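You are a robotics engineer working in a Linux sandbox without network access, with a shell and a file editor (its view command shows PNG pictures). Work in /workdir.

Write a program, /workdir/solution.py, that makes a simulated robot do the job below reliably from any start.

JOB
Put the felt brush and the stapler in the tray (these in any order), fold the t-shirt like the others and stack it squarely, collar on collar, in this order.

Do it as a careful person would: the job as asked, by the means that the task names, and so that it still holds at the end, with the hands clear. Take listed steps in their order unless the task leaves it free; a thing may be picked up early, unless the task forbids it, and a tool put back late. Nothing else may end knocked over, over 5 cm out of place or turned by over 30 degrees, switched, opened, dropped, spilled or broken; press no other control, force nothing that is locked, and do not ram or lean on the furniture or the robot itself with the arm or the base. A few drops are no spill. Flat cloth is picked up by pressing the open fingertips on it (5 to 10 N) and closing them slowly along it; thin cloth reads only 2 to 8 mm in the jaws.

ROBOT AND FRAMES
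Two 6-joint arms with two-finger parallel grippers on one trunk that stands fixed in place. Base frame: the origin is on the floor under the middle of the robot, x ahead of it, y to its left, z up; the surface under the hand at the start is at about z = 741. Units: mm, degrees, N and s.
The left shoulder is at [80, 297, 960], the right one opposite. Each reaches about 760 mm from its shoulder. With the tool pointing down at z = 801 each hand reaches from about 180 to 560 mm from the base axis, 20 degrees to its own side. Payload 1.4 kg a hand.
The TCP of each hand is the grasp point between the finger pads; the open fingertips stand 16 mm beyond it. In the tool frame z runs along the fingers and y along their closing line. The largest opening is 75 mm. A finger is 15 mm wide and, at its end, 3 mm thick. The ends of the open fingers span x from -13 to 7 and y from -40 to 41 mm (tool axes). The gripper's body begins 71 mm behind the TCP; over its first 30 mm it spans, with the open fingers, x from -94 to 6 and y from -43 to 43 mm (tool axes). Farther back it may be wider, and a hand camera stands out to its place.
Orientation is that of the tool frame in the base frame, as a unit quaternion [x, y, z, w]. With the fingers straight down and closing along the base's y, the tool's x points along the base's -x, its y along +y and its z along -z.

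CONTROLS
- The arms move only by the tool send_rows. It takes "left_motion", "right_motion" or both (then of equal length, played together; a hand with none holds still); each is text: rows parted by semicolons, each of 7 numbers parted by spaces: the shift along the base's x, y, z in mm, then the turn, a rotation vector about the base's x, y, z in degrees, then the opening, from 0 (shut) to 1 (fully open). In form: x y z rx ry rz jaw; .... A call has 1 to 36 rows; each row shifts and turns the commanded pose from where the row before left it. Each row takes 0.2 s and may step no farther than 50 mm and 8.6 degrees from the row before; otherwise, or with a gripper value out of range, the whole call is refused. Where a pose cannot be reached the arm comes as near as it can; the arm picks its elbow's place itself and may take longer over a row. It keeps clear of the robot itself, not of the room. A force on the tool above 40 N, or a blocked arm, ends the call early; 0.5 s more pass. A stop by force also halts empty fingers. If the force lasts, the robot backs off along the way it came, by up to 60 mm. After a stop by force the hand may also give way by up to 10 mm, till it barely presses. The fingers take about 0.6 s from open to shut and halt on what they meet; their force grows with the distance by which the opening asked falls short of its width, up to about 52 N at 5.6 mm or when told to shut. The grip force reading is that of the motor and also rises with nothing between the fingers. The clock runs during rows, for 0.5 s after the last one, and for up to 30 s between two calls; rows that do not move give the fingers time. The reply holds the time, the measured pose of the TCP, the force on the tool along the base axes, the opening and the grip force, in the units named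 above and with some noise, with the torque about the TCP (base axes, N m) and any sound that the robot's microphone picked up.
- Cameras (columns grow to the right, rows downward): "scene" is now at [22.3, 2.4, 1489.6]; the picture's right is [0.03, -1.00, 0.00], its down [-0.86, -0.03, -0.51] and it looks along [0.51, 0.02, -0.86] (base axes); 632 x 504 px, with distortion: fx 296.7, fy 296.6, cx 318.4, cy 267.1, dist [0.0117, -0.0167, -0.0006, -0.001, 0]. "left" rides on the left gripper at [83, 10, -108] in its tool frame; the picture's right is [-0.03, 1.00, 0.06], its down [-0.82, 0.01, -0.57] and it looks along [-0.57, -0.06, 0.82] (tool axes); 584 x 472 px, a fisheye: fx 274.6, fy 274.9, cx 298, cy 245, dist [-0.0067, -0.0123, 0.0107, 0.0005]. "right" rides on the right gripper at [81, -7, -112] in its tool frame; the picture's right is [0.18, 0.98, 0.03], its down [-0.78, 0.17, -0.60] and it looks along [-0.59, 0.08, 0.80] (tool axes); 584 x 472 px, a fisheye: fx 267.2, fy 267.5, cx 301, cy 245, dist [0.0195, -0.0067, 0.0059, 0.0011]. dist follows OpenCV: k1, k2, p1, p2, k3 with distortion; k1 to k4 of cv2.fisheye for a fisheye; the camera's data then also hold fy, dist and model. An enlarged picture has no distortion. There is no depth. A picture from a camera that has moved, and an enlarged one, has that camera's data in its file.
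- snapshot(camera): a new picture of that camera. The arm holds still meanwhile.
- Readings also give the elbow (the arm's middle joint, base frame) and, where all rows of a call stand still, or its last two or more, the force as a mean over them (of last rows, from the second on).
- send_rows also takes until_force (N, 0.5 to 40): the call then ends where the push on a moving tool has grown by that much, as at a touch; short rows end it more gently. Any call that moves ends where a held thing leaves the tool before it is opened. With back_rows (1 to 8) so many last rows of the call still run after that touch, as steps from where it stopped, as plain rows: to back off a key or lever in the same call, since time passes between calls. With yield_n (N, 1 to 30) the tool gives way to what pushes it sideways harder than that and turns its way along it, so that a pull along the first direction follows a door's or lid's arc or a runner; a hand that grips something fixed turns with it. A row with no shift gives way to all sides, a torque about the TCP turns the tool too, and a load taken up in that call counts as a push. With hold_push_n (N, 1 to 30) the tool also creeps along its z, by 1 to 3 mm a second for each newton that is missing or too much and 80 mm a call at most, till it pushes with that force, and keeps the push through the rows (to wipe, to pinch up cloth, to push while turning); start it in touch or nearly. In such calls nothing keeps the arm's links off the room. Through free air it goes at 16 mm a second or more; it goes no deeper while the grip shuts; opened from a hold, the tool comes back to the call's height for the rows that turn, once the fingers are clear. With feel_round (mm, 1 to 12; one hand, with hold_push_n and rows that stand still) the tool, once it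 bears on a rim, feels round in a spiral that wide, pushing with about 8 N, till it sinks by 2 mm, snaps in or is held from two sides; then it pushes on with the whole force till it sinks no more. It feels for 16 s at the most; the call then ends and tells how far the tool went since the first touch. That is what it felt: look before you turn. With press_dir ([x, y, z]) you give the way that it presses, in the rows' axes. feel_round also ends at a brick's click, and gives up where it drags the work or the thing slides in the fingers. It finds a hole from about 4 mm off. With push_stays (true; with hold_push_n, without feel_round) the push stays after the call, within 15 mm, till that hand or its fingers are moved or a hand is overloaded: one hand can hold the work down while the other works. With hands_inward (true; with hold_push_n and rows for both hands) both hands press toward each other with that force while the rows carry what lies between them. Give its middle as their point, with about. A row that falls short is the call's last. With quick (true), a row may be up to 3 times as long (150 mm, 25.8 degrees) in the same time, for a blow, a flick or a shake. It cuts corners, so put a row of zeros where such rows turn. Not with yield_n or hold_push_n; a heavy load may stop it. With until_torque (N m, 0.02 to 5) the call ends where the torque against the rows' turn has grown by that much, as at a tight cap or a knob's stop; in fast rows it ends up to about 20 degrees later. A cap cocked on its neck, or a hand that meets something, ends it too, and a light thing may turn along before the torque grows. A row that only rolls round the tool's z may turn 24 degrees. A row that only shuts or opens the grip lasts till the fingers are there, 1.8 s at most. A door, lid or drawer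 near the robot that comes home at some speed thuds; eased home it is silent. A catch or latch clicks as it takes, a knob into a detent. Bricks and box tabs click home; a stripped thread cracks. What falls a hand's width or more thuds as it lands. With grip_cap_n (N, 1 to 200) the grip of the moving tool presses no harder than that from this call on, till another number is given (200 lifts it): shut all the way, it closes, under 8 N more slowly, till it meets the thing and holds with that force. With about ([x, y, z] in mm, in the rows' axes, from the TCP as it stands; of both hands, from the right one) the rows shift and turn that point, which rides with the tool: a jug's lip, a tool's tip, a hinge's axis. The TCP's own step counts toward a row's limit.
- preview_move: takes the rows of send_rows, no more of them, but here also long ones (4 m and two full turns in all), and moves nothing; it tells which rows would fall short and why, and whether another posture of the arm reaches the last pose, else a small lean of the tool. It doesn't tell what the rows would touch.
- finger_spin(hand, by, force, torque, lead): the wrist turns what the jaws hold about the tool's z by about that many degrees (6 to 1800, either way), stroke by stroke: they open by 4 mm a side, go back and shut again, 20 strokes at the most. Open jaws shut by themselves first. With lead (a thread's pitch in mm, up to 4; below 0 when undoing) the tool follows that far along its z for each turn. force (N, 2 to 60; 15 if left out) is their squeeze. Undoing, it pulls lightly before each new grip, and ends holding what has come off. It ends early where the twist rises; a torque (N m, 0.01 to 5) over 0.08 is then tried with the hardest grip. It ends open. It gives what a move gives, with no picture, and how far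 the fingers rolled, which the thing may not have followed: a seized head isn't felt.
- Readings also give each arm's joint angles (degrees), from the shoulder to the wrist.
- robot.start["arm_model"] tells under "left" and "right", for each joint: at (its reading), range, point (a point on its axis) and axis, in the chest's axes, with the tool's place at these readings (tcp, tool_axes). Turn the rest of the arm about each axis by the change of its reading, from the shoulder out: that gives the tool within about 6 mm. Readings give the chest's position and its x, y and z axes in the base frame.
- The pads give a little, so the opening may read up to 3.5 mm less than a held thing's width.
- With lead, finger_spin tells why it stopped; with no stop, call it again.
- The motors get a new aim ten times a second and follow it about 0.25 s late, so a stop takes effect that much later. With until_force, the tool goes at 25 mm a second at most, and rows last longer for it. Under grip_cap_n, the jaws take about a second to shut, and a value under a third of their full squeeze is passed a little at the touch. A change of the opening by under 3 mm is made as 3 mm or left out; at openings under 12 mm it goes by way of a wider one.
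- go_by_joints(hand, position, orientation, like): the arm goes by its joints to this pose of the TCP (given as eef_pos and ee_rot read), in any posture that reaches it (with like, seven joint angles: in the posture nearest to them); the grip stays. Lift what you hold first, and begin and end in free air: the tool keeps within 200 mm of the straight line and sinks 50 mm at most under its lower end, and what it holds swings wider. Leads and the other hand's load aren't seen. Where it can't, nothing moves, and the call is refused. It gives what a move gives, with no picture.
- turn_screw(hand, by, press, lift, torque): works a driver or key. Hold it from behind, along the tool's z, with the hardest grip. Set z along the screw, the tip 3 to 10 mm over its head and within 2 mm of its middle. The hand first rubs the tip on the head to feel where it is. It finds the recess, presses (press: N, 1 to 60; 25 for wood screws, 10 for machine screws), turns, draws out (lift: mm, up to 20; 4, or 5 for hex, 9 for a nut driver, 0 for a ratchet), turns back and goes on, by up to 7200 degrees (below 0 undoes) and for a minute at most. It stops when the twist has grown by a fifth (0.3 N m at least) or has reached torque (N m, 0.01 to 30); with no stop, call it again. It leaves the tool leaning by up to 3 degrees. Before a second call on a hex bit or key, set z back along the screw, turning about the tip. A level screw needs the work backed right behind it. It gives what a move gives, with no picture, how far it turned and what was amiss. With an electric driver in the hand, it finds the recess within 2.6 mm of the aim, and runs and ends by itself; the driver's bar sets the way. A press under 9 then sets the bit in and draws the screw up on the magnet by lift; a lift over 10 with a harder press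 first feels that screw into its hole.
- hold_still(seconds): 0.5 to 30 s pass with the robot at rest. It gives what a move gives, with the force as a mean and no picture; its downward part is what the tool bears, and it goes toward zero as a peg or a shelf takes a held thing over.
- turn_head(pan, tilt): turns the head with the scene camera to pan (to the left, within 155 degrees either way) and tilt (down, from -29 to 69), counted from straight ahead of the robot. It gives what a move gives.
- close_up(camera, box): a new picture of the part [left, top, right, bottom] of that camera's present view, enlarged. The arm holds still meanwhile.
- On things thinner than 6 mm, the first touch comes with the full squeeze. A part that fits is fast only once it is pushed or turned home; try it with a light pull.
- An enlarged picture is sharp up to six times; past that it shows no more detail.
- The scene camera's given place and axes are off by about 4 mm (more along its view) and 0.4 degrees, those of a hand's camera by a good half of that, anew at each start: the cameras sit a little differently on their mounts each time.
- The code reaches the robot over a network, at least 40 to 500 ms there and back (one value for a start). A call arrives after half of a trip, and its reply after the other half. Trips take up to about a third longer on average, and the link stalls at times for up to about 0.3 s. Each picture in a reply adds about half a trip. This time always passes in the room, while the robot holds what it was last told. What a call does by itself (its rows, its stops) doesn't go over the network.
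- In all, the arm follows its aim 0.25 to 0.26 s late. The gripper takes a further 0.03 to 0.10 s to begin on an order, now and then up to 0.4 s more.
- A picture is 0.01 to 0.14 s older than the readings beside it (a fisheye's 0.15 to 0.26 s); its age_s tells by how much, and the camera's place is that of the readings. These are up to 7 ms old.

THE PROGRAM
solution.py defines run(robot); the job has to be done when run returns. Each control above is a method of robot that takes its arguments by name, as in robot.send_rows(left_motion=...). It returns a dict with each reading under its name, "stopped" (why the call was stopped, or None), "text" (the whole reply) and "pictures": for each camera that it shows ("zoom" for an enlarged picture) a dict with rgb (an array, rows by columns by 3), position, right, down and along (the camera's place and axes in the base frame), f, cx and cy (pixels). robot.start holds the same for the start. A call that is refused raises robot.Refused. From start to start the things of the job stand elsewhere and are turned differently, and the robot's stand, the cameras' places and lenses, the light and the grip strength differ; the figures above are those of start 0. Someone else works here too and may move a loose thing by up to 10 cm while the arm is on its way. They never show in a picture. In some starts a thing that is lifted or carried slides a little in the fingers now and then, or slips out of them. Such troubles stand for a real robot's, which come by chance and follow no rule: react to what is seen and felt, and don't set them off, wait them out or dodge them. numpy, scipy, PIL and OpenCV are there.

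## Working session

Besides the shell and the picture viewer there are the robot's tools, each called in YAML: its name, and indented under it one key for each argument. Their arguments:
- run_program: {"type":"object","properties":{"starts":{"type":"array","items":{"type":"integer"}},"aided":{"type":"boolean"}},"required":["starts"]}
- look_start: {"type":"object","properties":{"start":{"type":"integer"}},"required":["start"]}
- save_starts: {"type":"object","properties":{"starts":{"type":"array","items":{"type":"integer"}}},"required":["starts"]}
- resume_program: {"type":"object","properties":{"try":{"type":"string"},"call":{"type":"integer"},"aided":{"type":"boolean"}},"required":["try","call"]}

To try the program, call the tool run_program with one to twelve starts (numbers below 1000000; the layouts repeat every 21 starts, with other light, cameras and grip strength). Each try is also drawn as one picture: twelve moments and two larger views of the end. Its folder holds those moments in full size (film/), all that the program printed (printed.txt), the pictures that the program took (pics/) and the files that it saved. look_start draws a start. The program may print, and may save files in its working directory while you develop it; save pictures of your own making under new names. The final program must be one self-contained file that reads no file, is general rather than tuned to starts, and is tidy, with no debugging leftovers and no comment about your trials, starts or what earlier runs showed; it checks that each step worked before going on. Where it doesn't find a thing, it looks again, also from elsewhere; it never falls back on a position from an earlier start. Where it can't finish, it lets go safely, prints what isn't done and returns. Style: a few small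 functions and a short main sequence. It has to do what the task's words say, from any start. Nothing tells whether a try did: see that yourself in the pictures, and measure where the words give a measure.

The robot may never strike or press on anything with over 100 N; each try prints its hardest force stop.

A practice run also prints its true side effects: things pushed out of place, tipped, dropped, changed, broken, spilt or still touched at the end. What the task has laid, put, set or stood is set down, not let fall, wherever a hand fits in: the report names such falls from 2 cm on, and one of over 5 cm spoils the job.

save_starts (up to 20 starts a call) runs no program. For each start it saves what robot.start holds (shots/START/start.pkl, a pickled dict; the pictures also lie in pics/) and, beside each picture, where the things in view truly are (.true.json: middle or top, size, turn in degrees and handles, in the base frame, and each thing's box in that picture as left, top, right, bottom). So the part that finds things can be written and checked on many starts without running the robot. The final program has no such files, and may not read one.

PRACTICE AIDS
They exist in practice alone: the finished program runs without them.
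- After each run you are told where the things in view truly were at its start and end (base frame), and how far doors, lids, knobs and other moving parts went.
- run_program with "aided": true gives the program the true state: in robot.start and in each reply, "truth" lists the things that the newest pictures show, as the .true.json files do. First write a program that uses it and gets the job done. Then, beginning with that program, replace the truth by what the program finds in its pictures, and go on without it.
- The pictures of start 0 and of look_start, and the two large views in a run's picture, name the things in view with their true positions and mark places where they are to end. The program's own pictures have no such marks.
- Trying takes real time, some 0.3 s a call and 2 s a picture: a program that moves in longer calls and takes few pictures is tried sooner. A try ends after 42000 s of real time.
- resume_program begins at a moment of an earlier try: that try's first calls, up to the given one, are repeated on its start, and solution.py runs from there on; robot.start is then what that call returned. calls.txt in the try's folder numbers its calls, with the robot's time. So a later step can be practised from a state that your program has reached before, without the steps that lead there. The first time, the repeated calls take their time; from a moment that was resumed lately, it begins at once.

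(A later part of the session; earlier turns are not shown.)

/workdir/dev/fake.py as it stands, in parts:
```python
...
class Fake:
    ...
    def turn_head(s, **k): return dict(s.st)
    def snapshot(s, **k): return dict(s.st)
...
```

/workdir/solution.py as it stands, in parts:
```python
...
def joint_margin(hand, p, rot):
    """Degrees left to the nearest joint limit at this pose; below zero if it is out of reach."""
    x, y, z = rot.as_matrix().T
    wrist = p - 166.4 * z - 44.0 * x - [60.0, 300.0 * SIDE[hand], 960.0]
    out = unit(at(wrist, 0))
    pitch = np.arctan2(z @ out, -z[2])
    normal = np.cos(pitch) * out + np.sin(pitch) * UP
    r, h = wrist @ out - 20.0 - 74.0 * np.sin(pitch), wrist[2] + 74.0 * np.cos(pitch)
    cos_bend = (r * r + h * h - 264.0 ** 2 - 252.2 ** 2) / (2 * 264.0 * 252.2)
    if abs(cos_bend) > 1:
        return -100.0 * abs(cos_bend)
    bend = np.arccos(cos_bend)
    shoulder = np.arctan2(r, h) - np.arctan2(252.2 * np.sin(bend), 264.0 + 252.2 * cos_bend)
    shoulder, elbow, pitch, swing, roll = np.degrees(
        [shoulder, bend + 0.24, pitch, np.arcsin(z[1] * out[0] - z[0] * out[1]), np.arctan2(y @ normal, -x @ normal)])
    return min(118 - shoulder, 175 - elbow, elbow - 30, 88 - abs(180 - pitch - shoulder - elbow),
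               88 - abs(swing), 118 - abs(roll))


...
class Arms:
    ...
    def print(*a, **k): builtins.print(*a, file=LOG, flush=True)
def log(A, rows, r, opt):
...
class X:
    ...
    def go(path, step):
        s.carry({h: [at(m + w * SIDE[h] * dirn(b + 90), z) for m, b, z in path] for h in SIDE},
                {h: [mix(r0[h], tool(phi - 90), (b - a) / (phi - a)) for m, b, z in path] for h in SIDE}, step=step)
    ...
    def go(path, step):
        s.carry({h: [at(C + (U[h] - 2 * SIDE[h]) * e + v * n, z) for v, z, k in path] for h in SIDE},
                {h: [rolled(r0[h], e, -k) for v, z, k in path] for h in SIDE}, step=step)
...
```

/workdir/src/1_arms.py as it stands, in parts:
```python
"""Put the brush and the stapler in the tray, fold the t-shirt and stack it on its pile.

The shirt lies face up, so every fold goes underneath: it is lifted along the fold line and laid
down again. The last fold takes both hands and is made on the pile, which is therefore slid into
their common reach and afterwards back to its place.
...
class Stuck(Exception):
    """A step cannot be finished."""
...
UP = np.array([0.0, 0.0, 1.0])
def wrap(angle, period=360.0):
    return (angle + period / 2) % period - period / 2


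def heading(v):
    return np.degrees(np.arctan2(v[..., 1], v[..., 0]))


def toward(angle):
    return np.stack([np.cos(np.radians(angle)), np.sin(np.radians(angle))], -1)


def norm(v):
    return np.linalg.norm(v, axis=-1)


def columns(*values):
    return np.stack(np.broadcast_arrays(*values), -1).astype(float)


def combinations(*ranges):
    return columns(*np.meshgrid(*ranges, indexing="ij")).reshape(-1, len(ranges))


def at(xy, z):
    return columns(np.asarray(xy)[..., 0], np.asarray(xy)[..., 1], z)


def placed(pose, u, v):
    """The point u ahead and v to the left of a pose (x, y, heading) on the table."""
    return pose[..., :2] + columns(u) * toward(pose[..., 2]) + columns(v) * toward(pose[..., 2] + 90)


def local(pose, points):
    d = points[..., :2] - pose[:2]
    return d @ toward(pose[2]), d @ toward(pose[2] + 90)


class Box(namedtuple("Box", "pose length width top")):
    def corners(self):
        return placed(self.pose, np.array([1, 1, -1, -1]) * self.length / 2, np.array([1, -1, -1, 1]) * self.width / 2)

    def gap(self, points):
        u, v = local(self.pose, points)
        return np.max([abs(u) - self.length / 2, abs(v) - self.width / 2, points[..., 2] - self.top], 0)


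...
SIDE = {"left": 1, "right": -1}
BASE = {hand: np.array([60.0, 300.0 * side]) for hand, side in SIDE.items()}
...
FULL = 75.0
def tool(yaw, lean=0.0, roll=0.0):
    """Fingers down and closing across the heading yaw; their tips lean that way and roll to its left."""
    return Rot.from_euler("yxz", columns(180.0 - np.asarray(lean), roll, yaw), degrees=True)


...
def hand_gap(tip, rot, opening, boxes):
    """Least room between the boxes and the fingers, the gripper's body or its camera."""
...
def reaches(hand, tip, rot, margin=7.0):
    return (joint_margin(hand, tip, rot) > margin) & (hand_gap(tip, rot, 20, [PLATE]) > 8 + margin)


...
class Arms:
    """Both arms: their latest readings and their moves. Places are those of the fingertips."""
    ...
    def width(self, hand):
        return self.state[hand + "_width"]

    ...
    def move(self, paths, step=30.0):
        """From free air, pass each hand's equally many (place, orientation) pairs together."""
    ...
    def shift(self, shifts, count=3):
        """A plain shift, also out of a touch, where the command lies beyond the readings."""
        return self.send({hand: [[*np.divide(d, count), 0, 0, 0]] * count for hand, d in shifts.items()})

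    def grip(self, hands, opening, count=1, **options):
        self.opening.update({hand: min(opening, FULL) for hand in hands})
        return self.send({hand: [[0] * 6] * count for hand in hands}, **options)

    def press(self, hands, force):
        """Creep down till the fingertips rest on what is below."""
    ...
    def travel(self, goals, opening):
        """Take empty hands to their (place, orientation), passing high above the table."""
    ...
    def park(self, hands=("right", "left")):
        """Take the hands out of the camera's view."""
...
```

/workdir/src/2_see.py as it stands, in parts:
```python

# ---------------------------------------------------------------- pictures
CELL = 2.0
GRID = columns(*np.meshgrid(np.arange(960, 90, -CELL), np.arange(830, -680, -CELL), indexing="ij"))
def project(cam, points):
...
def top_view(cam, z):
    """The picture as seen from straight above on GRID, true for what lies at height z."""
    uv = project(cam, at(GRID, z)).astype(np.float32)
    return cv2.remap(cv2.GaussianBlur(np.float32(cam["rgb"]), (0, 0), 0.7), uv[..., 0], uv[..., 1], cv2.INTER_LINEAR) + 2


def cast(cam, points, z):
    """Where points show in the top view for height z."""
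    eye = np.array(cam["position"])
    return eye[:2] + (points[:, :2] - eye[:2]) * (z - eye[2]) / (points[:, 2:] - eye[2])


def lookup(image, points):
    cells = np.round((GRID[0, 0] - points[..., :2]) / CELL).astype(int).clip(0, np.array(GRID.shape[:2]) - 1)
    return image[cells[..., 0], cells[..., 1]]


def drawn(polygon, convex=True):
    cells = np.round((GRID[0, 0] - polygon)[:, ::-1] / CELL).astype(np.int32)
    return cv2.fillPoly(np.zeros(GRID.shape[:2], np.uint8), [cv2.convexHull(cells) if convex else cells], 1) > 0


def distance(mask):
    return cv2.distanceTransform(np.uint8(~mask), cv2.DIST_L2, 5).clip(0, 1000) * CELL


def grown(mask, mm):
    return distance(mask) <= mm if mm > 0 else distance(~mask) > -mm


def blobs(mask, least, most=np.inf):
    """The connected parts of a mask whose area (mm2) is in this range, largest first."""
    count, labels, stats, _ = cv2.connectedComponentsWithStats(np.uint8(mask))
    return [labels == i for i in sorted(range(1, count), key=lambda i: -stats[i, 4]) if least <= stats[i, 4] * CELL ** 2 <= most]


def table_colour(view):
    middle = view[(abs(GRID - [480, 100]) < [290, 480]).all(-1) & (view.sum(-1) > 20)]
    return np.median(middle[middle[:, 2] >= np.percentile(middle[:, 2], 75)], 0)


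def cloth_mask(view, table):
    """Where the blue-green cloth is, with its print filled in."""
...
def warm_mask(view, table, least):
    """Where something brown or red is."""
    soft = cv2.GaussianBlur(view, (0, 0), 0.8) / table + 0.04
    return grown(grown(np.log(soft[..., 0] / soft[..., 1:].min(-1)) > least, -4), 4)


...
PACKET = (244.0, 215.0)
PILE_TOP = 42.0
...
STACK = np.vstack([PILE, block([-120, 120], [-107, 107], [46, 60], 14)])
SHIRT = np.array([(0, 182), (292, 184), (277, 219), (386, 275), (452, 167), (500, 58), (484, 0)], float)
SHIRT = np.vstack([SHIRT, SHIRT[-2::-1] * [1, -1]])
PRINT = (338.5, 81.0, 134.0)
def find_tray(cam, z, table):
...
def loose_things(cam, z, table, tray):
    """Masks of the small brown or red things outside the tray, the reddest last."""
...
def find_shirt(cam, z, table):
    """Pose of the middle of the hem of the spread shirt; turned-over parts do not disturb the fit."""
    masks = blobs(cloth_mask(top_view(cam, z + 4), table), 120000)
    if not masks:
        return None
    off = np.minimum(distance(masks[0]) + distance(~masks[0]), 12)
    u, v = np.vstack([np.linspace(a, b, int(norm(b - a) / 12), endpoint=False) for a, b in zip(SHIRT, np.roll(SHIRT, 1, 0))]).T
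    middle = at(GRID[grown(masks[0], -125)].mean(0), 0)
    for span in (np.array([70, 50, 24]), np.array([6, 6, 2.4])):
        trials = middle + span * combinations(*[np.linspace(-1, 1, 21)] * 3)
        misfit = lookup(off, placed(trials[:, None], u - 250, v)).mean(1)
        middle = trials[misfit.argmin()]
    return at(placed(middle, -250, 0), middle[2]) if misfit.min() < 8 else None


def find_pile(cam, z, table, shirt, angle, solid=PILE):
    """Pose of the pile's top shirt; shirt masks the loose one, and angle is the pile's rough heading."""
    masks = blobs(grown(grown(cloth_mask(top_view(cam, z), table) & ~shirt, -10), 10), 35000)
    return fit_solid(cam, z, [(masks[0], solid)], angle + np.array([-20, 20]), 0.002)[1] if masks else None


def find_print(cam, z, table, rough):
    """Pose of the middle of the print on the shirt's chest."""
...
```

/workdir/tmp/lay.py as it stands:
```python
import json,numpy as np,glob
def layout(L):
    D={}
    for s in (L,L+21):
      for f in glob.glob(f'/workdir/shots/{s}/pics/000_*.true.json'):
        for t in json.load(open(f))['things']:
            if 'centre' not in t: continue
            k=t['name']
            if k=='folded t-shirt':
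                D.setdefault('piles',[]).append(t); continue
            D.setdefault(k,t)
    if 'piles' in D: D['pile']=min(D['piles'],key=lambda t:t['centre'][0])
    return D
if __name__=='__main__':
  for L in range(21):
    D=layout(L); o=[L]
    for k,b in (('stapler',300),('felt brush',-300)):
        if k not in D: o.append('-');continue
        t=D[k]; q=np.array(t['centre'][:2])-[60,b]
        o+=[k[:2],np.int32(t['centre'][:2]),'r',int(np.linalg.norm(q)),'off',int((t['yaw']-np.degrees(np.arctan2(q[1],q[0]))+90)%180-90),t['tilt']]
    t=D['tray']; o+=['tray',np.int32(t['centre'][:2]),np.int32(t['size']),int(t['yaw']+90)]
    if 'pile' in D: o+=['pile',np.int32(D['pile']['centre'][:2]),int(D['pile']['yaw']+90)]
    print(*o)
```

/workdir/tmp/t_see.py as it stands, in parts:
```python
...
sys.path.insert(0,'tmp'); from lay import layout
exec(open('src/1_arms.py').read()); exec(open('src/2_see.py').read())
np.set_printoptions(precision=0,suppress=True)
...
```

```bash
cd /workdir; python3 - <<'E'
s=open('src/2_see.py').read()
s=s.replace('''    if not masks:
        return None
    off =''','''    if not masks or not grown(masks[0], -125).any():
        return None
    off =''')
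s+='''
def find_fingertips(cam, z, table, tip, rot):
    """Where the shut fingertips that stand on the bare table are in the picture."""
    way = toward(heading(tip[:2] - cast(cam, (tip - rot.apply([0, 0, 40]))[None], z)[0]))
    dark = blobs(((top_view(cam, z) / table).mean(-1) < 0.55) & (norm(GRID - tip[:2]) < 36), 150)
    if not dark:
        return None
    points = GRID[dark[0]]
    return project(cam, at(points[points @ way > (points @ way).max() - 5].mean(0), z))


def corrected(cam, error):
    axes = np.array([cam["right"], cam["down"], cam["along"]])
    right, down, along = Rot.from_rotvec(error[3:], degrees=True).as_matrix() @ axes
    return dict(cam, position=cam["position"] + error[:3] @ axes, right=right, down=down, along=along)


class Scene:
    """The scene camera. A view is a picture together with the table's height and colour."""

    def __init__(self, robot):
        self.robot, self.z, self.error, self.head = robot, 741.0, np.zeros(6), None

    def look(self, head=(0, 62)):
        if head != self.head:
            self.head = head
            self.robot.turn_head(pan=head[0], tilt=head[1])
        self.cam = corrected(self.robot.snapshot(camera="scene")["pictures"]["scene"], self.error)
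        self.table = table_colour(top_view(self.cam, self.z))
        return self.cam, self.z, self.table

    def close_up(self, middle, radius):
        uv = project(self.cam, at(middle[:2] + radius * toward(np.arange(0, 360, 45)), self.z + 20))
        uv = uv.clip(0, np.array(self.cam["rgb"].shape[1::-1]) - 1)
        reply = self.robot.close_up(camera="scene", box=[int(v) for v in (*uv.min(0), *uv.max(0))])
        return corrected(reply["pictures"]["zoom"], self.error), self.z, self.table

    def find(self, name, finder):
        for head in ((0, 62), (12, 56), (-12, 66)):
            found = finder(self.look(head))
            if found is not None:
                return found
        raise Stuck("cannot make out " + name)

    def boxes(self, *things):
        return [Box(np.zeros(3), 4000, 4000, self.z), *things]


def find_layout(view):
    tray, hem = find_tray(*view), find_shirt(*view)
    pile = None if hem is None else find_pile(*view, grown(drawn(placed(hem, *SHIRT.T), convex=False), 10), 0)
    return None if tray is None or pile is None else (tray, hem, Box(pile, *PACKET, view[1] + PILE_TOP + 3))


def touch_table(arms, scene):
    """Feel the table's height, and correct the camera's data by where it sees the fingertips."""
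    tray, hem, pile = scene.find("the tray, the shirt and its pile", find_layout)
    bare = distance((top_view(scene.cam, scene.z) / scene.table).min(-1) < 0.68)
    bare *= (GRID[..., 0] > 290) & (GRID[..., 1] > tray.pose[1]) & (GRID[..., 1] < pile.pose[1])
    heights, sightings = [], []
    for hand, side in SIDE.items():
        room = bare * (norm(GRID - BASE[hand]) < 460) * (side * local(hem, GRID)[1] > 0)
        spot = GRID[np.unravel_index(room.argmax(), room.shape)]
        arms.travel({hand: (at(spot, scene.z + 18), tool(0, 0, -22 * side))}, 0)
        arms.press([hand], 3)
        tip, view = arms.tip(hand), scene.close_up(spot, 110)
        heights.append(tip[2] - 1.5)
        pixel = find_fingertips(view[0], heights[-1], view[2], tip, arms.rot(hand))
        if pixel is not None:
            sightings.append((view[0], tip, pixel))
        arms.shift({hand: 70 * UP})
        arms.park([hand])

    def misfit(error):
        return np.hstack([(project(corrected(cam, error), tip) - pixel) * norm(tip - cam["position"]) / cam["f"] / 3.0
                          for cam, tip, pixel in sightings] + [error / [4, 4, 6, 0.4, 0.4, 0.4]])

    scene.z, scene.error = np.mean(heights), optimize.least_squares(misfit, scene.error).x

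'''
open('src/2_see.py','w').write(s)
E
cat > src/3_things.py <<'E'

# ---------------------------------------------------------------- brush and stapler
def plan_grasp(hand, thing, goal, rise, boxes):
    """The best pair of hand poses that take the thing and set it down at the pose goal, higher by rise."""
    u, depth, flip, skew, lean, roll = combinations(
        np.linspace(-1, 1, 9) * (thing.length / 2 - 20), [6, 12, 18], [0, 180], np.arange(-32, 33, 8),
        np.arange(-15, 61, 5), np.arange(-24, 25, 8)).T
    take, put = tool(thing.pose[2] + flip + skew, lean, roll), tool(goal[2], lean)
    start = at(placed(thing.pose, np.where(flip, -u, u), 0), thing.top - 11) + take.apply(columns(0, 0, depth))
    end = at(placed(goal, u, 0), thing.top - 11 + rise) + put.apply(columns(0, 0, depth))
    play, room = hand_gap(start, take, FULL, [thing]), hand_gap(start, take, FULL, boxes)
    usable = (play > 5) & (room > 2) & reaches(hand, start, take) & reaches(hand, end, put)
    cost = 0.5 * abs(u) - 1.5 * depth + 0.6 * abs(skew) + 0.2 * abs(lean) + abs(roll) - 2 * play - 2 * np.minimum(room, 6)
    best = int(np.argmin(np.where(usable, cost, np.inf)))
    return (hand, (start[best], take[best]), (end[best], put[best])) if usable.any() else None


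def flat_spot(cam, z, table):
    """The smoothest place that both hands reach."""
    shade = np.log(cv2.GaussianBlur(top_view(cam, z)[..., 1] / table[1], (0, 0), 1.5))
    creases = cv2.blur(np.hypot(*np.gradient(shade)) ** 2, (50, 90))
    allowed = (abs(GRID - [370, 0]) < [35, 120]).all(-1)
    return GRID[allowed][creases[allowed].argmin()]


def still_there(arms, hand, thing):
    view = top_view(arms.robot.snapshot(camera=hand)["pictures"][hand], thing.top - 8)
    warm = grown(warm_mask(view, table_colour(view), 0.35), 10)
    return lookup(warm, placed(thing.pose, np.linspace(-0.4, 0.4, 20) * thing.length, 0)).mean() > 0.65


def carry_thing(arms, thing, hand, take, put, look_again):
    """Take the thing and carry it low to its goal; tells whether it was set down there."""
    (start, rot), (end, end_rot) = take, put
    ready = arms.travel({hand: (start + 25 * UP - rot.apply([0, 0, 45]), rot)}, FULL)
    if not ready or (look_again and not still_there(arms, hand, thing)):
        return False
    held = arms.move({hand: [(start, rot)]}, 14) and arms.tip(hand)[2] < start[2] + 10
    if held:
        arms.grip([hand], 0, 2)
        held = 22 < arms.width(hand) < 62 and arms.shift({hand: 44 * UP})
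    done = False
    if held:
        swung = BASE[hand] + (0.75 * norm(start[:2] - BASE[hand]) + 0.25 * norm(end[:2] - BASE[hand])) * toward(
            heading((start + end)[:2] / 2 - BASE[hand]))
        middle = at(swung, start[2] + 46), Rot.concatenate([rot, end_rot]).mean()
        done = (arms.move({hand: [middle, (at(end, start[2] + 46), end_rot)]}, 28) and arms.move({hand: [(end, end_rot)]}, 10)
                and arms.tip(hand)[2] < end[2] + 10 and arms.width(hand) > 22)
        if not done and arms.width(hand) > 22:
            arms.shift({hand: 44 * UP})
            arms.move({hand: [middle, (start + 46 * UP, rot), (start + 4 * UP, rot)]}, 20)
    arms.grip([hand], max(arms.width(hand), thing.width) + 10, 2)
    arms.shift({hand: 40 * UP - arms.rot(hand).apply([0, 0, 35])})
    return done


def put_in_tray(arms, scene, name, pile):
    """Bring a thing to its side of the tray; by way of the middle where the right hand cannot do it in one go."""
    fit, others, side = {"the brush": (fit_brush, 1, -1), "the stapler": (fit_stapler, 0, 1)}[name]
    delivered, last = False, None

    def locate(view):
        tray = find_tray(*view)
        masks = loose_things(*view, tray) if tray else []
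        if len(masks) > others:
            rough = masks[-1 - others]
            return tray, fit(*scene.close_up(GRID[rough].mean(0), 140), rough), flat_spot(*view)
        return (tray, None, None) if tray and delivered else None

    for _ in range(9):
        tray, thing, middle = scene.find(name, locate)
        if thing is None:
            return
        aside = 26 if side > 0 else 41 - tray.width / 2
        slot = at(placed(tray.pose, (tray.length - thing.length) / 2 - 30, aside), tray.pose[2])
        routes = [("right", slot, 7)] + [(hand, at(middle, -turn * SIDE[hand]), 6) for hand in ("right", "left") for turn in (0, 20, 40)]
        plan = next(filter(None, (plan_grasp(hand, thing, goal, rise, scene.boxes(tray, pile)) for hand, goal, rise in routes)), None)
        if plan is None:
            raise Stuck(name + " is out of reach")
        carry_thing(arms, thing, *plan, look_again=last is None or norm(thing.pose[:2] - last) > 10)
        delivered, last = tray.gap(at(plan[2][0], 0)) < 0, thing.pose[:2]
        arms.park()
    raise Stuck(name + " did not get into the tray")

E
cat > src/4_pile.py <<'E'

# ---------------------------------------------------------------- sliding the pile
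PUSH_STYLES = ((180, -22, 0), (180, -11, 20), (0, 43, 50), (180, 0, 60), (180, 12, 200))  # turn, lean, cost


def along_arc(start, end, part):
    """The pose part of the way from start to end at a steady rate of turning."""
    turn = (end - start)[..., 2] + 1e-6
    chord = (end - start)[..., :2]
    length = norm(chord) * np.sin(np.radians(turn * part / 2)) / np.sin(np.radians(turn / 2))
    return at(start[..., :2] + columns(length) * toward(heading(chord) + turn * (part - 1) / 2), start[..., 2] + turn * part)


def pusher(poses, contact, z, back=0.0):
    """The left hand's pose with its open fingertips against a side of the pile's lowest shirt."""
    normal, half, offset, turn, lean = np.moveaxis(contact, -1, 0)
    facing = at(placed(poses, 8, 4), poses[..., 2] + normal)
    return at(placed(facing, -half - 7 - back, offset), z + 6 + 0.06 * abs(lean)), tool(facing[..., 2] + turn, lean)


def plan_pushes(start, end, z, keep_off):
    """Cost and contact of the single pushes between these poses.

    The pile follows the two fingertips as long as the line of the force passes between them
    and meets its side squarely enough for friction to hold.
    """
    start, end = np.broadcast_arrays(start, end)
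    change = end - start
    way = heading(change) - (start + end)[:, 2] / 2
    slant = wrap(way, 90)
    normal, length = np.round(way - slant), norm(change[:, :2]) + 1e-6
    half = np.where(normal % 180, PACKET[1], PACKET[0]) / 2
    line = -(np.radians(change[:, 2]) / length * 100.0 ** 2 + half * np.sin(np.radians(slant))) / np.cos(np.radians(slant))
    offset = np.sign(line) * np.minimum(abs(line), sum(PACKET) / 2 - half - 62)
    cost, contact = np.full(len(start), np.inf), columns(normal, half, offset, 0, 0)
    steady = np.flatnonzero((abs(slant) < 27) & (abs(line - offset) < 24))
    if len(steady):
        poses = along_arc(start[steady], end[steady], np.linspace(0, 1, 5)[:, None])
        rim = placed(poses[:, :, None], *(combinations([-1, 0, 1], [-1, 0, 1]) * PACKET / 2).T)
        clear = ~lookup(keep_off, rim[1:]).any((0, 2)) & (poses[..., 0] > np.minimum(poses[[0, -1], :, 0].min(0), 320) - 10).all(0)
        for turn, lean, extra in PUSH_STYLES[::-1]:
            trial = columns(normal, half, offset, turn, lean)[steady]
            fine = clear & np.all([reaches("left", *pusher(poses[i], trial, z, back)) for i, back in ((0, 28), (2, 0), (4, 0))], 0)
            contact[steady[fine]] = trial[fine]
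            cost[steady[fine]] = (extra + 0.5 * length + 0.12 * slant ** 2 + 3 * abs(line - offset))[steady[fine]]
    return cost, contact


def plan_slide(start, goals, z, keep_off):
    """The poses through which one or two pushes take the pile to the handiest of the goals."""
    cost = plan_pushes(start, goals, z, keep_off)[0]
    routes = [(cost.min(), [goals[cost.argmin()]])]
    for goal in goals[::len(goals) // 6 + 1]:
        span = [*[30 + 0.7 * norm((goal - start)[:2]) + abs(goal[2] - start[2])] * 2, 0.75 * abs(goal[2] - start[2])]
        stops = (start + goal) / 2 + span * combinations(np.linspace(-1, 1, 31), np.linspace(-1, 1, 31), np.linspace(-1, 1, 13))
        stops = stops[(stops[:, 0] > min(start[0], goal[0], 320) - 10) & (stops[:, 1] < max(start[1], goal[1]) + 25)]
        cost = plan_pushes(start, stops, z, keep_off)[0] + plan_pushes(stops, goal, z, keep_off)[0]
        routes.append((cost.min() + 100, [stops[cost.argmin()], goal]))
    cost, route = min(routes, key=lambda option: option[0])
    return route if cost < np.inf else []


def push_pile(arms, z, start, end, keep_off):
    contact = plan_pushes(start, end[None], z, keep_off)[1][0]
    tip, rot = pusher(start, contact, z, 28)
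    if arms.travel({"left": (tip + 30 * UP, rot)}, FULL):
        arms.move({"left": [(tip, rot)] + [pusher(along_arc(start, end, part), contact, z) for part in np.linspace(0, 1, 7)]}, 16)
        arms.shift({"left": at(-22 * toward(end[2] + contact[0]), 10)}, 2)
    arms.park(["left"])


def slide_pile(arms, scene, pose, goals, locate, keep_off, slack):
    """Push the pile till it is within slack (mm) of one of the goals; gives its pose."""
    for _ in range(7):
        if norm((goals - pose) * [1, 1, 2]).min() < slack:
            break
        route = plan_slide(pose, goals, scene.z, keep_off)
        if not route:
            break
        push_pile(arms, scene.z, pose, route[0], keep_off)
        pose = scene.find("the pile", lambda view: locate(view, route[0][2]))
    return pose

E
cat > src/5_shirt.py <<'E'

# ---------------------------------------------------------------- the shirt
SLANT = 65.0  # heading of shirt and pile for the last fold, at which the hands stand side by side
SIDE_FOLD = 102.0


def pinch(arms, z, spots, openings, least):
    """Press the open fingertips on the cloth at each hand's (place, orientation) and close them till all hold it."""
    if not arms.travel({hand: (at(xy, z + 32), rot) for hand, (xy, rot) in spots.items()}, openings[0]):
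        raise Stuck("the hands do not get to the shirt")
    for opening in openings:
        arms.opening.update({hand: opening for hand in spots})
        arms.move({hand: [(at(xy, z + 28), rot), (at(xy, z), rot)] for hand, (xy, rot) in spots.items()}, 15)
        arms.press(spots, 7)
        arms.grip(spots, 0, hold_push_n=7, press_dir=[0, 0, -1])
        arms.shift({hand: 32 * UP for hand in spots}, 2)
        spots = {hand: spot for hand, spot in spots.items() if arms.width(hand) < least[hand]}
        if not spots:
            return
        arms.grip(spots, opening)
    raise Stuck("the fingers get no hold of the shirt")


def let_go(arms):
    arms.grip(SIDE, 21)
    arms.shift({hand: 45 * UP - arms.rot(hand).apply([0, 0, 30]) for hand in SIDE})
    arms.park(["right"])
    arms.park(["left"])


def fold_in_half(arms, scene):
    """Lift the shirt across its middle and lay it down slanted, beside the tray, with its lower half underneath."""
    tray, hem, _ = scene.find("the tray, the shirt and its pile", find_layout)
    across = {hand: 158.0 * side for hand, side in SIDE.items()}
    start, end = at(placed(hem, 250, 0), hem[2]), np.array([400.0, -200.0, SLANT])
    end[1] += max(local(end, tray.corners())[0].max() + 22, 0) / np.sin(np.radians(SLANT))
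    yaw = {hand: max(start[2] - 90, heading(placed(start, 0, v) - BASE[hand]) - 100) for hand, v in across.items()}
    pinch(arms, scene.z, {hand: (placed(start, 0, v), tool(yaw[hand])) for hand, v in across.items()}, (48, 60, 72, 72),
          {"left": 1.3, "right": 1.3})
    ahead = at(placed(end, 265, 0), SLANT)
    line = [(start + (ahead - start) * part, 275 - 15 * part, part) for part in np.linspace(0, 1, 6)]
    line += [(at(placed(end, 25, 0), SLANT), 40, 1), (end, 20, 1)]
    arms.move({hand: [(at(placed(pose, 0, v), scene.z + height), tool(yaw[hand] + (SLANT - 90 - yaw[hand]) * part))
                      for pose, height, part in line] for hand, v in across.items()})
    let_go(arms)
    return at(placed(end, 70, 0), SLANT)


def find_half(scene, rough):
    """The print's pose on the halved shirt, the shirt's mask, and how far it extends below and above the print."""
    def locate(view):
        chest = find_print(scene.close_up(rough, 190)[0], scene.z + 14, scene.table, rough)
        if chest is None:
            return None
        u, v = local(chest, GRID)
        mask = blobs(cloth_mask(top_view(view[0], scene.z + 8), scene.table) & (abs(u - 45) < 150) & (abs(v) < 290), 0)[0]
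        return chest, mask, np.percentile(u[mask & (abs(abs(v) - 80) < 30)], [0.5, 99.5])

    return scene.find("the halved shirt", locate)


def folding_places(half):
    """Poses of the pile beyond the halved shirt at which both hands can fold on it."""
    chest, _, (_, far) = half
    poses = combinations(np.arange(370, 461, 15), np.arange(210, 381, 15), np.arange(55, 81, 5))
    right, left = placed(poses, -100, 90) - BASE["left"], placed(poses, 80, 90) - BASE["left"]
    between_arms = (right[:, 0] * left[:, 1] - right[:, 1] * left[:, 0]) / norm(left)
    near_edge = np.min([local(chest, placed(poses, -PACKET[0] / 2, side * PACKET[1] / 2))[0] for side in (1, -1)], 0)
    return poses[(between_arms > 118) & (near_edge > far + 30) & (placed(poses, -100, 90)[:, 0] > 268)
                 & (norm(placed(poses, -100, 90) - BASE["right"]) < 620) & (norm(placed(poses, -100, -140) - BASE["right"]) < 690)]


def fold_onto_pile(arms, scene, half, pile):
    """Lift the halved shirt along one side fold; lay its other side on the pile, and the rest back over it."""
    chest, _, (near, far) = half
    along, lean = {"right": near + 22, "left": 448 - PRINT[0]}, {"right": 27, "left": -12}
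    pinch(arms, scene.z, {hand: (placed(chest, u, SIDE_FOLD), tool(chest[2], lean[hand])) for hand, u in along.items()},
          (44, 56, 68, 75), {"right": 2.5, "left": 3.3})
    goal = at(placed(pile, -(near + far) / 2, 0), pile[2])
    line = [(chest, 40, 110, 0), (chest, 30, 385, 15), (goal, 85, 385, 15), (goal, -140, 188, 0),
            (goal, -100, 195, 0), (goal, -45, 150, 8), (goal, 40, 70, 20), (goal, 88, 30, 20)]
    arms.move({hand: [(at(placed(pose, u - 2 * SIDE[hand], v), scene.z + PILE_TOP + height), tool(pose[2], lean[hand], -roll))
                      for pose, v, height, roll in line] for hand, u in along.items()}, 28)
    let_go(arms)


def fold_and_stack(arms, scene, home):
    half = find_half(scene, fold_in_half(arms, scene))
    shirt = grown(half[1], 8)

    def locate_pile(view, angle):
        return find_pile(*view, shirt, angle)

    pile = scene.find("the pile", lambda view: locate_pile(view, home[2]))
    pile = slide_pile(arms, scene, pile, folding_places(half), locate_pile, shirt, 20)
    fold_onto_pile(arms, scene, half, pile)
    nothing = np.zeros_like(shirt)
    seen = scene.find("the pile", lambda view: find_pile(*view, nothing, pile[2], STACK))

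    def locate_stack(view, angle):
        stack = find_pile(*view, nothing, angle, STACK)
        return None if stack is None else at(placed(stack, *local(seen, pile)), stack[2] + pile[2] - seen[2])

    slide_pile(arms, scene, pile, home + combinations([-4, 0, 4], [-4, 0, 4], [-2, 0, 2]), locate_stack, nothing, 7)


def run(robot):
    arms, scene = Arms(robot), Scene(robot)
    arms.park()
    touch_table(arms, scene)
    pile = scene.find("the tray, the shirt and its pile", find_layout)[2]
    put_in_tray(arms, scene, "the brush", pile)
    put_in_tray(arms, scene, "the stapler", pile)
    fold_and_stack(arms, scene, pile.pose)
E
cat > tmp/t_plan.py <<'E'
import sys,time,glob
sys.path.insert(0,'tmp'); from lay import layout
for f in sorted(glob.glob('src/*.py')): exec(open(f).read())
I=lambda v: np.round(v).astype(int)
def eul(r): a=r.as_euler('yxz',degrees=True); return I([a[2],wrap(180-a[0]),a[1]])
for L in range(21):
    D=layout(L); z=740
    B=lambda t,da,l,w,h: Box(np.array([*t['centre'][:2],t['yaw']+da]),l,w,z+h)
    tray=B(D['tray'],90,D['tray']['size'][1],D['tray']['size'][0],30)
    pile=B(D['pile'],90,244,215,45) if 'pile' in D else Box(np.array([430,430,5.]),244,215,z+45)
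    boxes=[Box(np.zeros(3),4000,4000,z),tray,pile]; o=[L]; t0=time.time()
    if 'g' in sys.argv[1]:
      for th in (B(D['felt brush'],0,120,39,35),B(D['stapler'],0,150,38,54),Box(np.array([370,0,0.]),150,38,z+54)):
        slot=at(placed(tray.pose,(tray.length-th.length)/2-30,0),tray.pose[2])
        routes=[("right",slot,7)]+[(h,at([370,0],-t*SIDE[h]),6) for h in ('right','left') for t in (0,20,40)]
        for k,(h,g,r) in enumerate(routes):
            p=plan_grasp(h,th,g,r,boxes)
            if p: e=eul(p[1][1]); o+=['|',k,'u',I(local(th.pose,p[1][0])[0]),'z',I(p[1][0][2]-z),'skew',I(wrap(e[0]-th.pose[2],180)),e[1:],'play',I(hand_gap(*p[1],75,[th]))]; break
        else: o+=['| NONE']
    else:
        end=np.array([400.,-200,SLANT]); end[1]+=max(local(end,tray.corners())[0].max()+22,0)/np.sin(np.radians(SLANT))
        chest=at(placed(end,62,0),SLANT); sh=drawn(placed(chest,*np.array([(-84,185),(-84,-185),(-30,-245),(165,-185),(165,185),(-30,245)]).T))
        G=folding_places((chest,sh,(-84,165))); o+=[I(pile.pose),len(G)]; ko=grown(sh,8)
        a=pile.pose
        for goals,k in ((G,ko),(pile.pose+combinations([-4,0,4],[-4,0,4],[-2,0,2]),ko&False)):
            o.append('|')
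            for b in plan_slide(a,goals,z,k) if len(goals) else []:
                c,ct=plan_pushes(a,b[None],z,k); o+=[I(b),'n%d s%d l%d c%d'%(ct[0,0]%360,ct[0,2],ct[0,4],c[0])]; a=b
    print(*o,round(time.time()-t0,1))
E
python3 tmp/t_plan.py g; python3 tmp/t_plan.py p
```

```text
0 | 0 u 0 z 6 skew 0 [0 0] play 18 | 4 u -9 z 27 skew 0 [30  0] play 18 | 0 u 0 z 25 skew 0 [0 0] play 18 4.0
1 | 0 u 0 z 6 skew 0 [0 0] play 18 | 4 u 13 z 33 skew 16 [55 16] play 8 | 0 u 0 z 25 skew 0 [0 0] play 18 4.5
2 | 0 u 0 z 6 skew 0 [0 0] play 18 | 4 u 12 z 29 skew 0 [40  0] play 18 | 0 u 0 z 25 skew 0 [0 0] play 18 4.7
3 | 0 u 0 z 6 skew 0 [0 0] play 18 | 4 u 10 z 30 skew 16 [40 24] play 5 | 0 u 0 z 25 skew 0 [0 0] play 18 4.6
4 | 0 u -9 z 8 skew 0 [30  0] play 18 | 4 u -13 z 30 skew 0 [45  0] play 18 | 0 u 0 z 25 skew 0 [0 0] play 18 4.4
5 | 0 u 2 z 8 skew 0 [25  0] play 18 | 4 u -13 z 30 skew 0 [45  0] play 18 | 0 u 0 z 25 skew 0 [0 0] play 18 4.3
6 | 0 u -5 z 7 skew 0 [15  0] play 18 | 4 u 3 z 28 skew 0 [35  0] play 18 | 0 u 0 z 25 skew 0 [0 0] play 18 4.6
7 | 0 u -2 z 6 skew 0 [5 0] play 18 | 4 u -5 z 26 skew 0 [15  0] play 18 | 0 u 0 z 25 skew 0 [0 0] play 18 5.5
8 | 0 u 0 z 6 skew 0 [0 0] play 18 | 4 u -10 z 36 skew 0 [55  0] play 17 | 0 u 0 z 25 skew 0 [0 0] play 18 4.6
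9 | 0 u 0 z 6 skew 0 [0 0] play 18 | 4 u -15 z 33 skew 8 [55  0] play 12 | 0 u 0 z 25 skew 0 [0 0] play 18 4.4
10 | 0 u -2 z 6 skew 0 [5 0] play 18 | 4 u -15 z 33 skew 0 [55  0] play 14 | 0 u 0 z 25 skew 0 [0 0] play 18 4.4
11 | 0 u 2 z 6 skew 0 [5 0] play 18 | 4 u -14 z 31 skew 0 [50  0] play 18 | 0 u 0 z 25 skew 0 [0 0] play 18 4.7
12 | 0 u 2 z 6 skew 0 [5 0] play 18 | 4 u -6 z 35 skew -24 [ 45 -24] play 5 | 0 u 0 z 25 skew 0 [0 0] play 18 4.2
13 | 0 u 0 z 6 skew 0 [0 0] play 18 | 4 u -13 z 30 skew 0 [45  0] play 18 | 0 u 0 z 25 skew 0 [0 0] play 18 4.5
14 | 0 u 0 z 6 skew 0 [0 0] play 18 | 4 u 31 z 36 skew 0 [55  0] play 18 | 0 u 0 z 25 skew 0 [0 0] play 18 4.4
15 | 0 u 0 z 6 skew 0 [0 0] play 18 | 4 u -6 z 26 skew 0 [20  0] play 18 | 0 u -2 z 25 skew 0 [-5  0] play 18 4.2
16 | 0 u 3 z 6 skew 0 [10  0] play 18 | 4 u -8 z 27 skew 0 [25  0] play 18 | 0 u 0 z 25 skew 0 [0 0] play 18 4.3
17 | 0 u 0 z 6 skew 0 [0 0] play 18 | 4 u -9 z 27 skew 0 [30  0] play 18 | 0 u 0 z 25 skew 0 [0 0] play 18 5.1
18 | 0 u -3 z 6 skew 0 [10  0] play 18 | 4 u -15 z 33 skew -8 [55  0] play 12 | 0 u 0 z 25 skew 0 [0 0] play 18 4.9
19 | 0 u 0 z 12 skew 0 [0 8] play 15 | 4 u 0 z 25 skew 0 [0 0] play 18 | 0 u 0 z 25 skew 0 [0 0] play 18 4.7
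20 | 0 u -5 z 7 skew 0 [15  0] play 18 | 4 u 0 z 25 skew 0 [0 0] play 18 | 0 u 0 z 25 skew 0 [0 0] play 18 5.7
0 [331 526   5] 135 | [415 360  58] n270 s-41 l-11 c115 [385 270  75] n180 s-44 l0 c111 | [412 342  49] n0 s43 l-22 c43 [327 526   7] n90 s42 l-11 c122 3.7
1 [382 477  22] 179 | [434 338  52] n270 s-4 l-22 c106 [400 285  70] n180 s-43 l0 c92 | [447 379  52] n0 s24 l-22 c53 [382 473  22] n90 s50 l0 c117 4.3
2 [333 468   8] 100 | [421 351  58] n270 s-60 l-22 c95 [400 315  65] n180 s-26 l0 c81 | [329 464   6] n90 s60 l0 c221 3.1
3 [426 479  -7] 193 | [460 349  44] n270 s-59 l0 c129 [385 255  75] n180 s-27 l12 c268 | [314 134   5] n180 s45 l-11 c146 [422 479  -5] n90 s38 l-22 c217 3.6
4 [416 357   8] 193 | [425 291  31] n270 s-40 l-22 c49 [460 225  70] n270 s-53 l43 c150 | [486 278  55] n0 s41 l-22 c29 [412 357  10] n90 s53 l12 c268 3.7
5 [369 466  11] 116 | [427 355  59] n270 s-53 l-22 c69 [400 300  75] n180 s-39 l0 c91 | [425 367  50] n0 s45 l-22 c43 [365 462   9] n90 s59 l-11 c77 3.2
6 [405 501  -3] 193 | [414 378  56] n270 s-45 l0 c180 [385 255  75] n180 s-45 l0 c160 | [430 339  45] n0 s45 l-22 c66 [401 497  -5] n90 s60 l-11 c150 3.4
7 [327 517  12] 145 | [430 375  63] n270 s-47 l-22 c87 [400 300  70] n180 s-20 l0 c101 | [414 358  49] n0 s27 l-22 c63 [331 513  14] n90 s41 l-11 c109 3.8
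8 [354 572  -5] 79 | [400 327  44] n270 s-17 l12 c334 [445 285  60] n270 s-38 l43 c83 | [359 406  11] n90 s57 l12 c274 [354 568  -5] n90 s20 l-22 c81 5.9
9 [398 513  20] 121 | [430 360  54] n270 s8 l-11 c175 [400 300  75] n180 s-45 l0 c108 | [459 391  55] n0 s45 l-22 c73 [394 513  22] n90 s60 l0 c150 3.6
10 [414 384   3] 193 | [423 290  28] n270 s-28 l-22 c59 [460 225  70] n270 s-60 l43 c148 | [478 274  53] n0 s39 l-22 c35 [410 380   1] n90 s60 l12 c271 3.2
11 [406 369 -20] 193 | [427 232  36] n270 s-60 l-11 c124 [400 285  70] n90 s-56 l12 c313 | [330 171  12] n180 s40 l-11 c122 [402 365 -22] n90 s60 l-22 c133 2.8
12 [370 547  -3] 146 | [418 388  56] n270 s-44 l0 c153 [385 270  75] n180 s-45 l0 c139 | [416 346  45] n0 s45 l-22 c53 [366 543  -5] n90 s54 l-11 c125 3.3
13 [417 454  -7] 193 | [420 285  32] n270 s-19 l0 c158 [460 225  70] n270 s-60 l43 c133 | [490 286  51] n0 s42 l-22 c34 [413 454  -5] n90 s50 l12 c292 3.6
14 [430 430   5] 193 | [413 295  29] n270 s14 l-11 c159 [460 225  70] n270 s-56 l43 c123 | [475 341  45] n0 s-16 l-22 c135 [426 426   3] n90 s60 l0 c124 4.1
15 [352 367  -8] 193 | | [352 363  -8] n270 s-15 l-22 c9 5.4
16 [347 418 -20] 193 | [432 234  36] n270 s-60 l-11 c223 [400 285  70] n90 s-60 l12 c293 | [359 204  36] n180 s44 l-11 c76 [347 414 -20] n90 s56 l-11 c127 2.3
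17 [257 479  -2] 179 | [402 287  48] n270 s-60 l-22 c155 [460 225  65] n270 s-9 l43 c114 | [297  74   0] n180 s29 l0 c183 [261 475   0] n90 s-9 l-11 c224 4.2
18 [494 483 -15] 193 | | [494 487 -15] n90 s-28 l-22 c29 5.5
19 [321 465   0] 193 | [390 306  35] n270 s-46 l-22 c91 [460 225  70] n270 s-36 l43 c119 | [469 266  62] n0 s11 l-22 c36 [325 461   2] n90 s33 l12 c324 3.3
20 [313 334   7] 193 | | [313 330   7] n270 s13 l-22 c7 4.1
```

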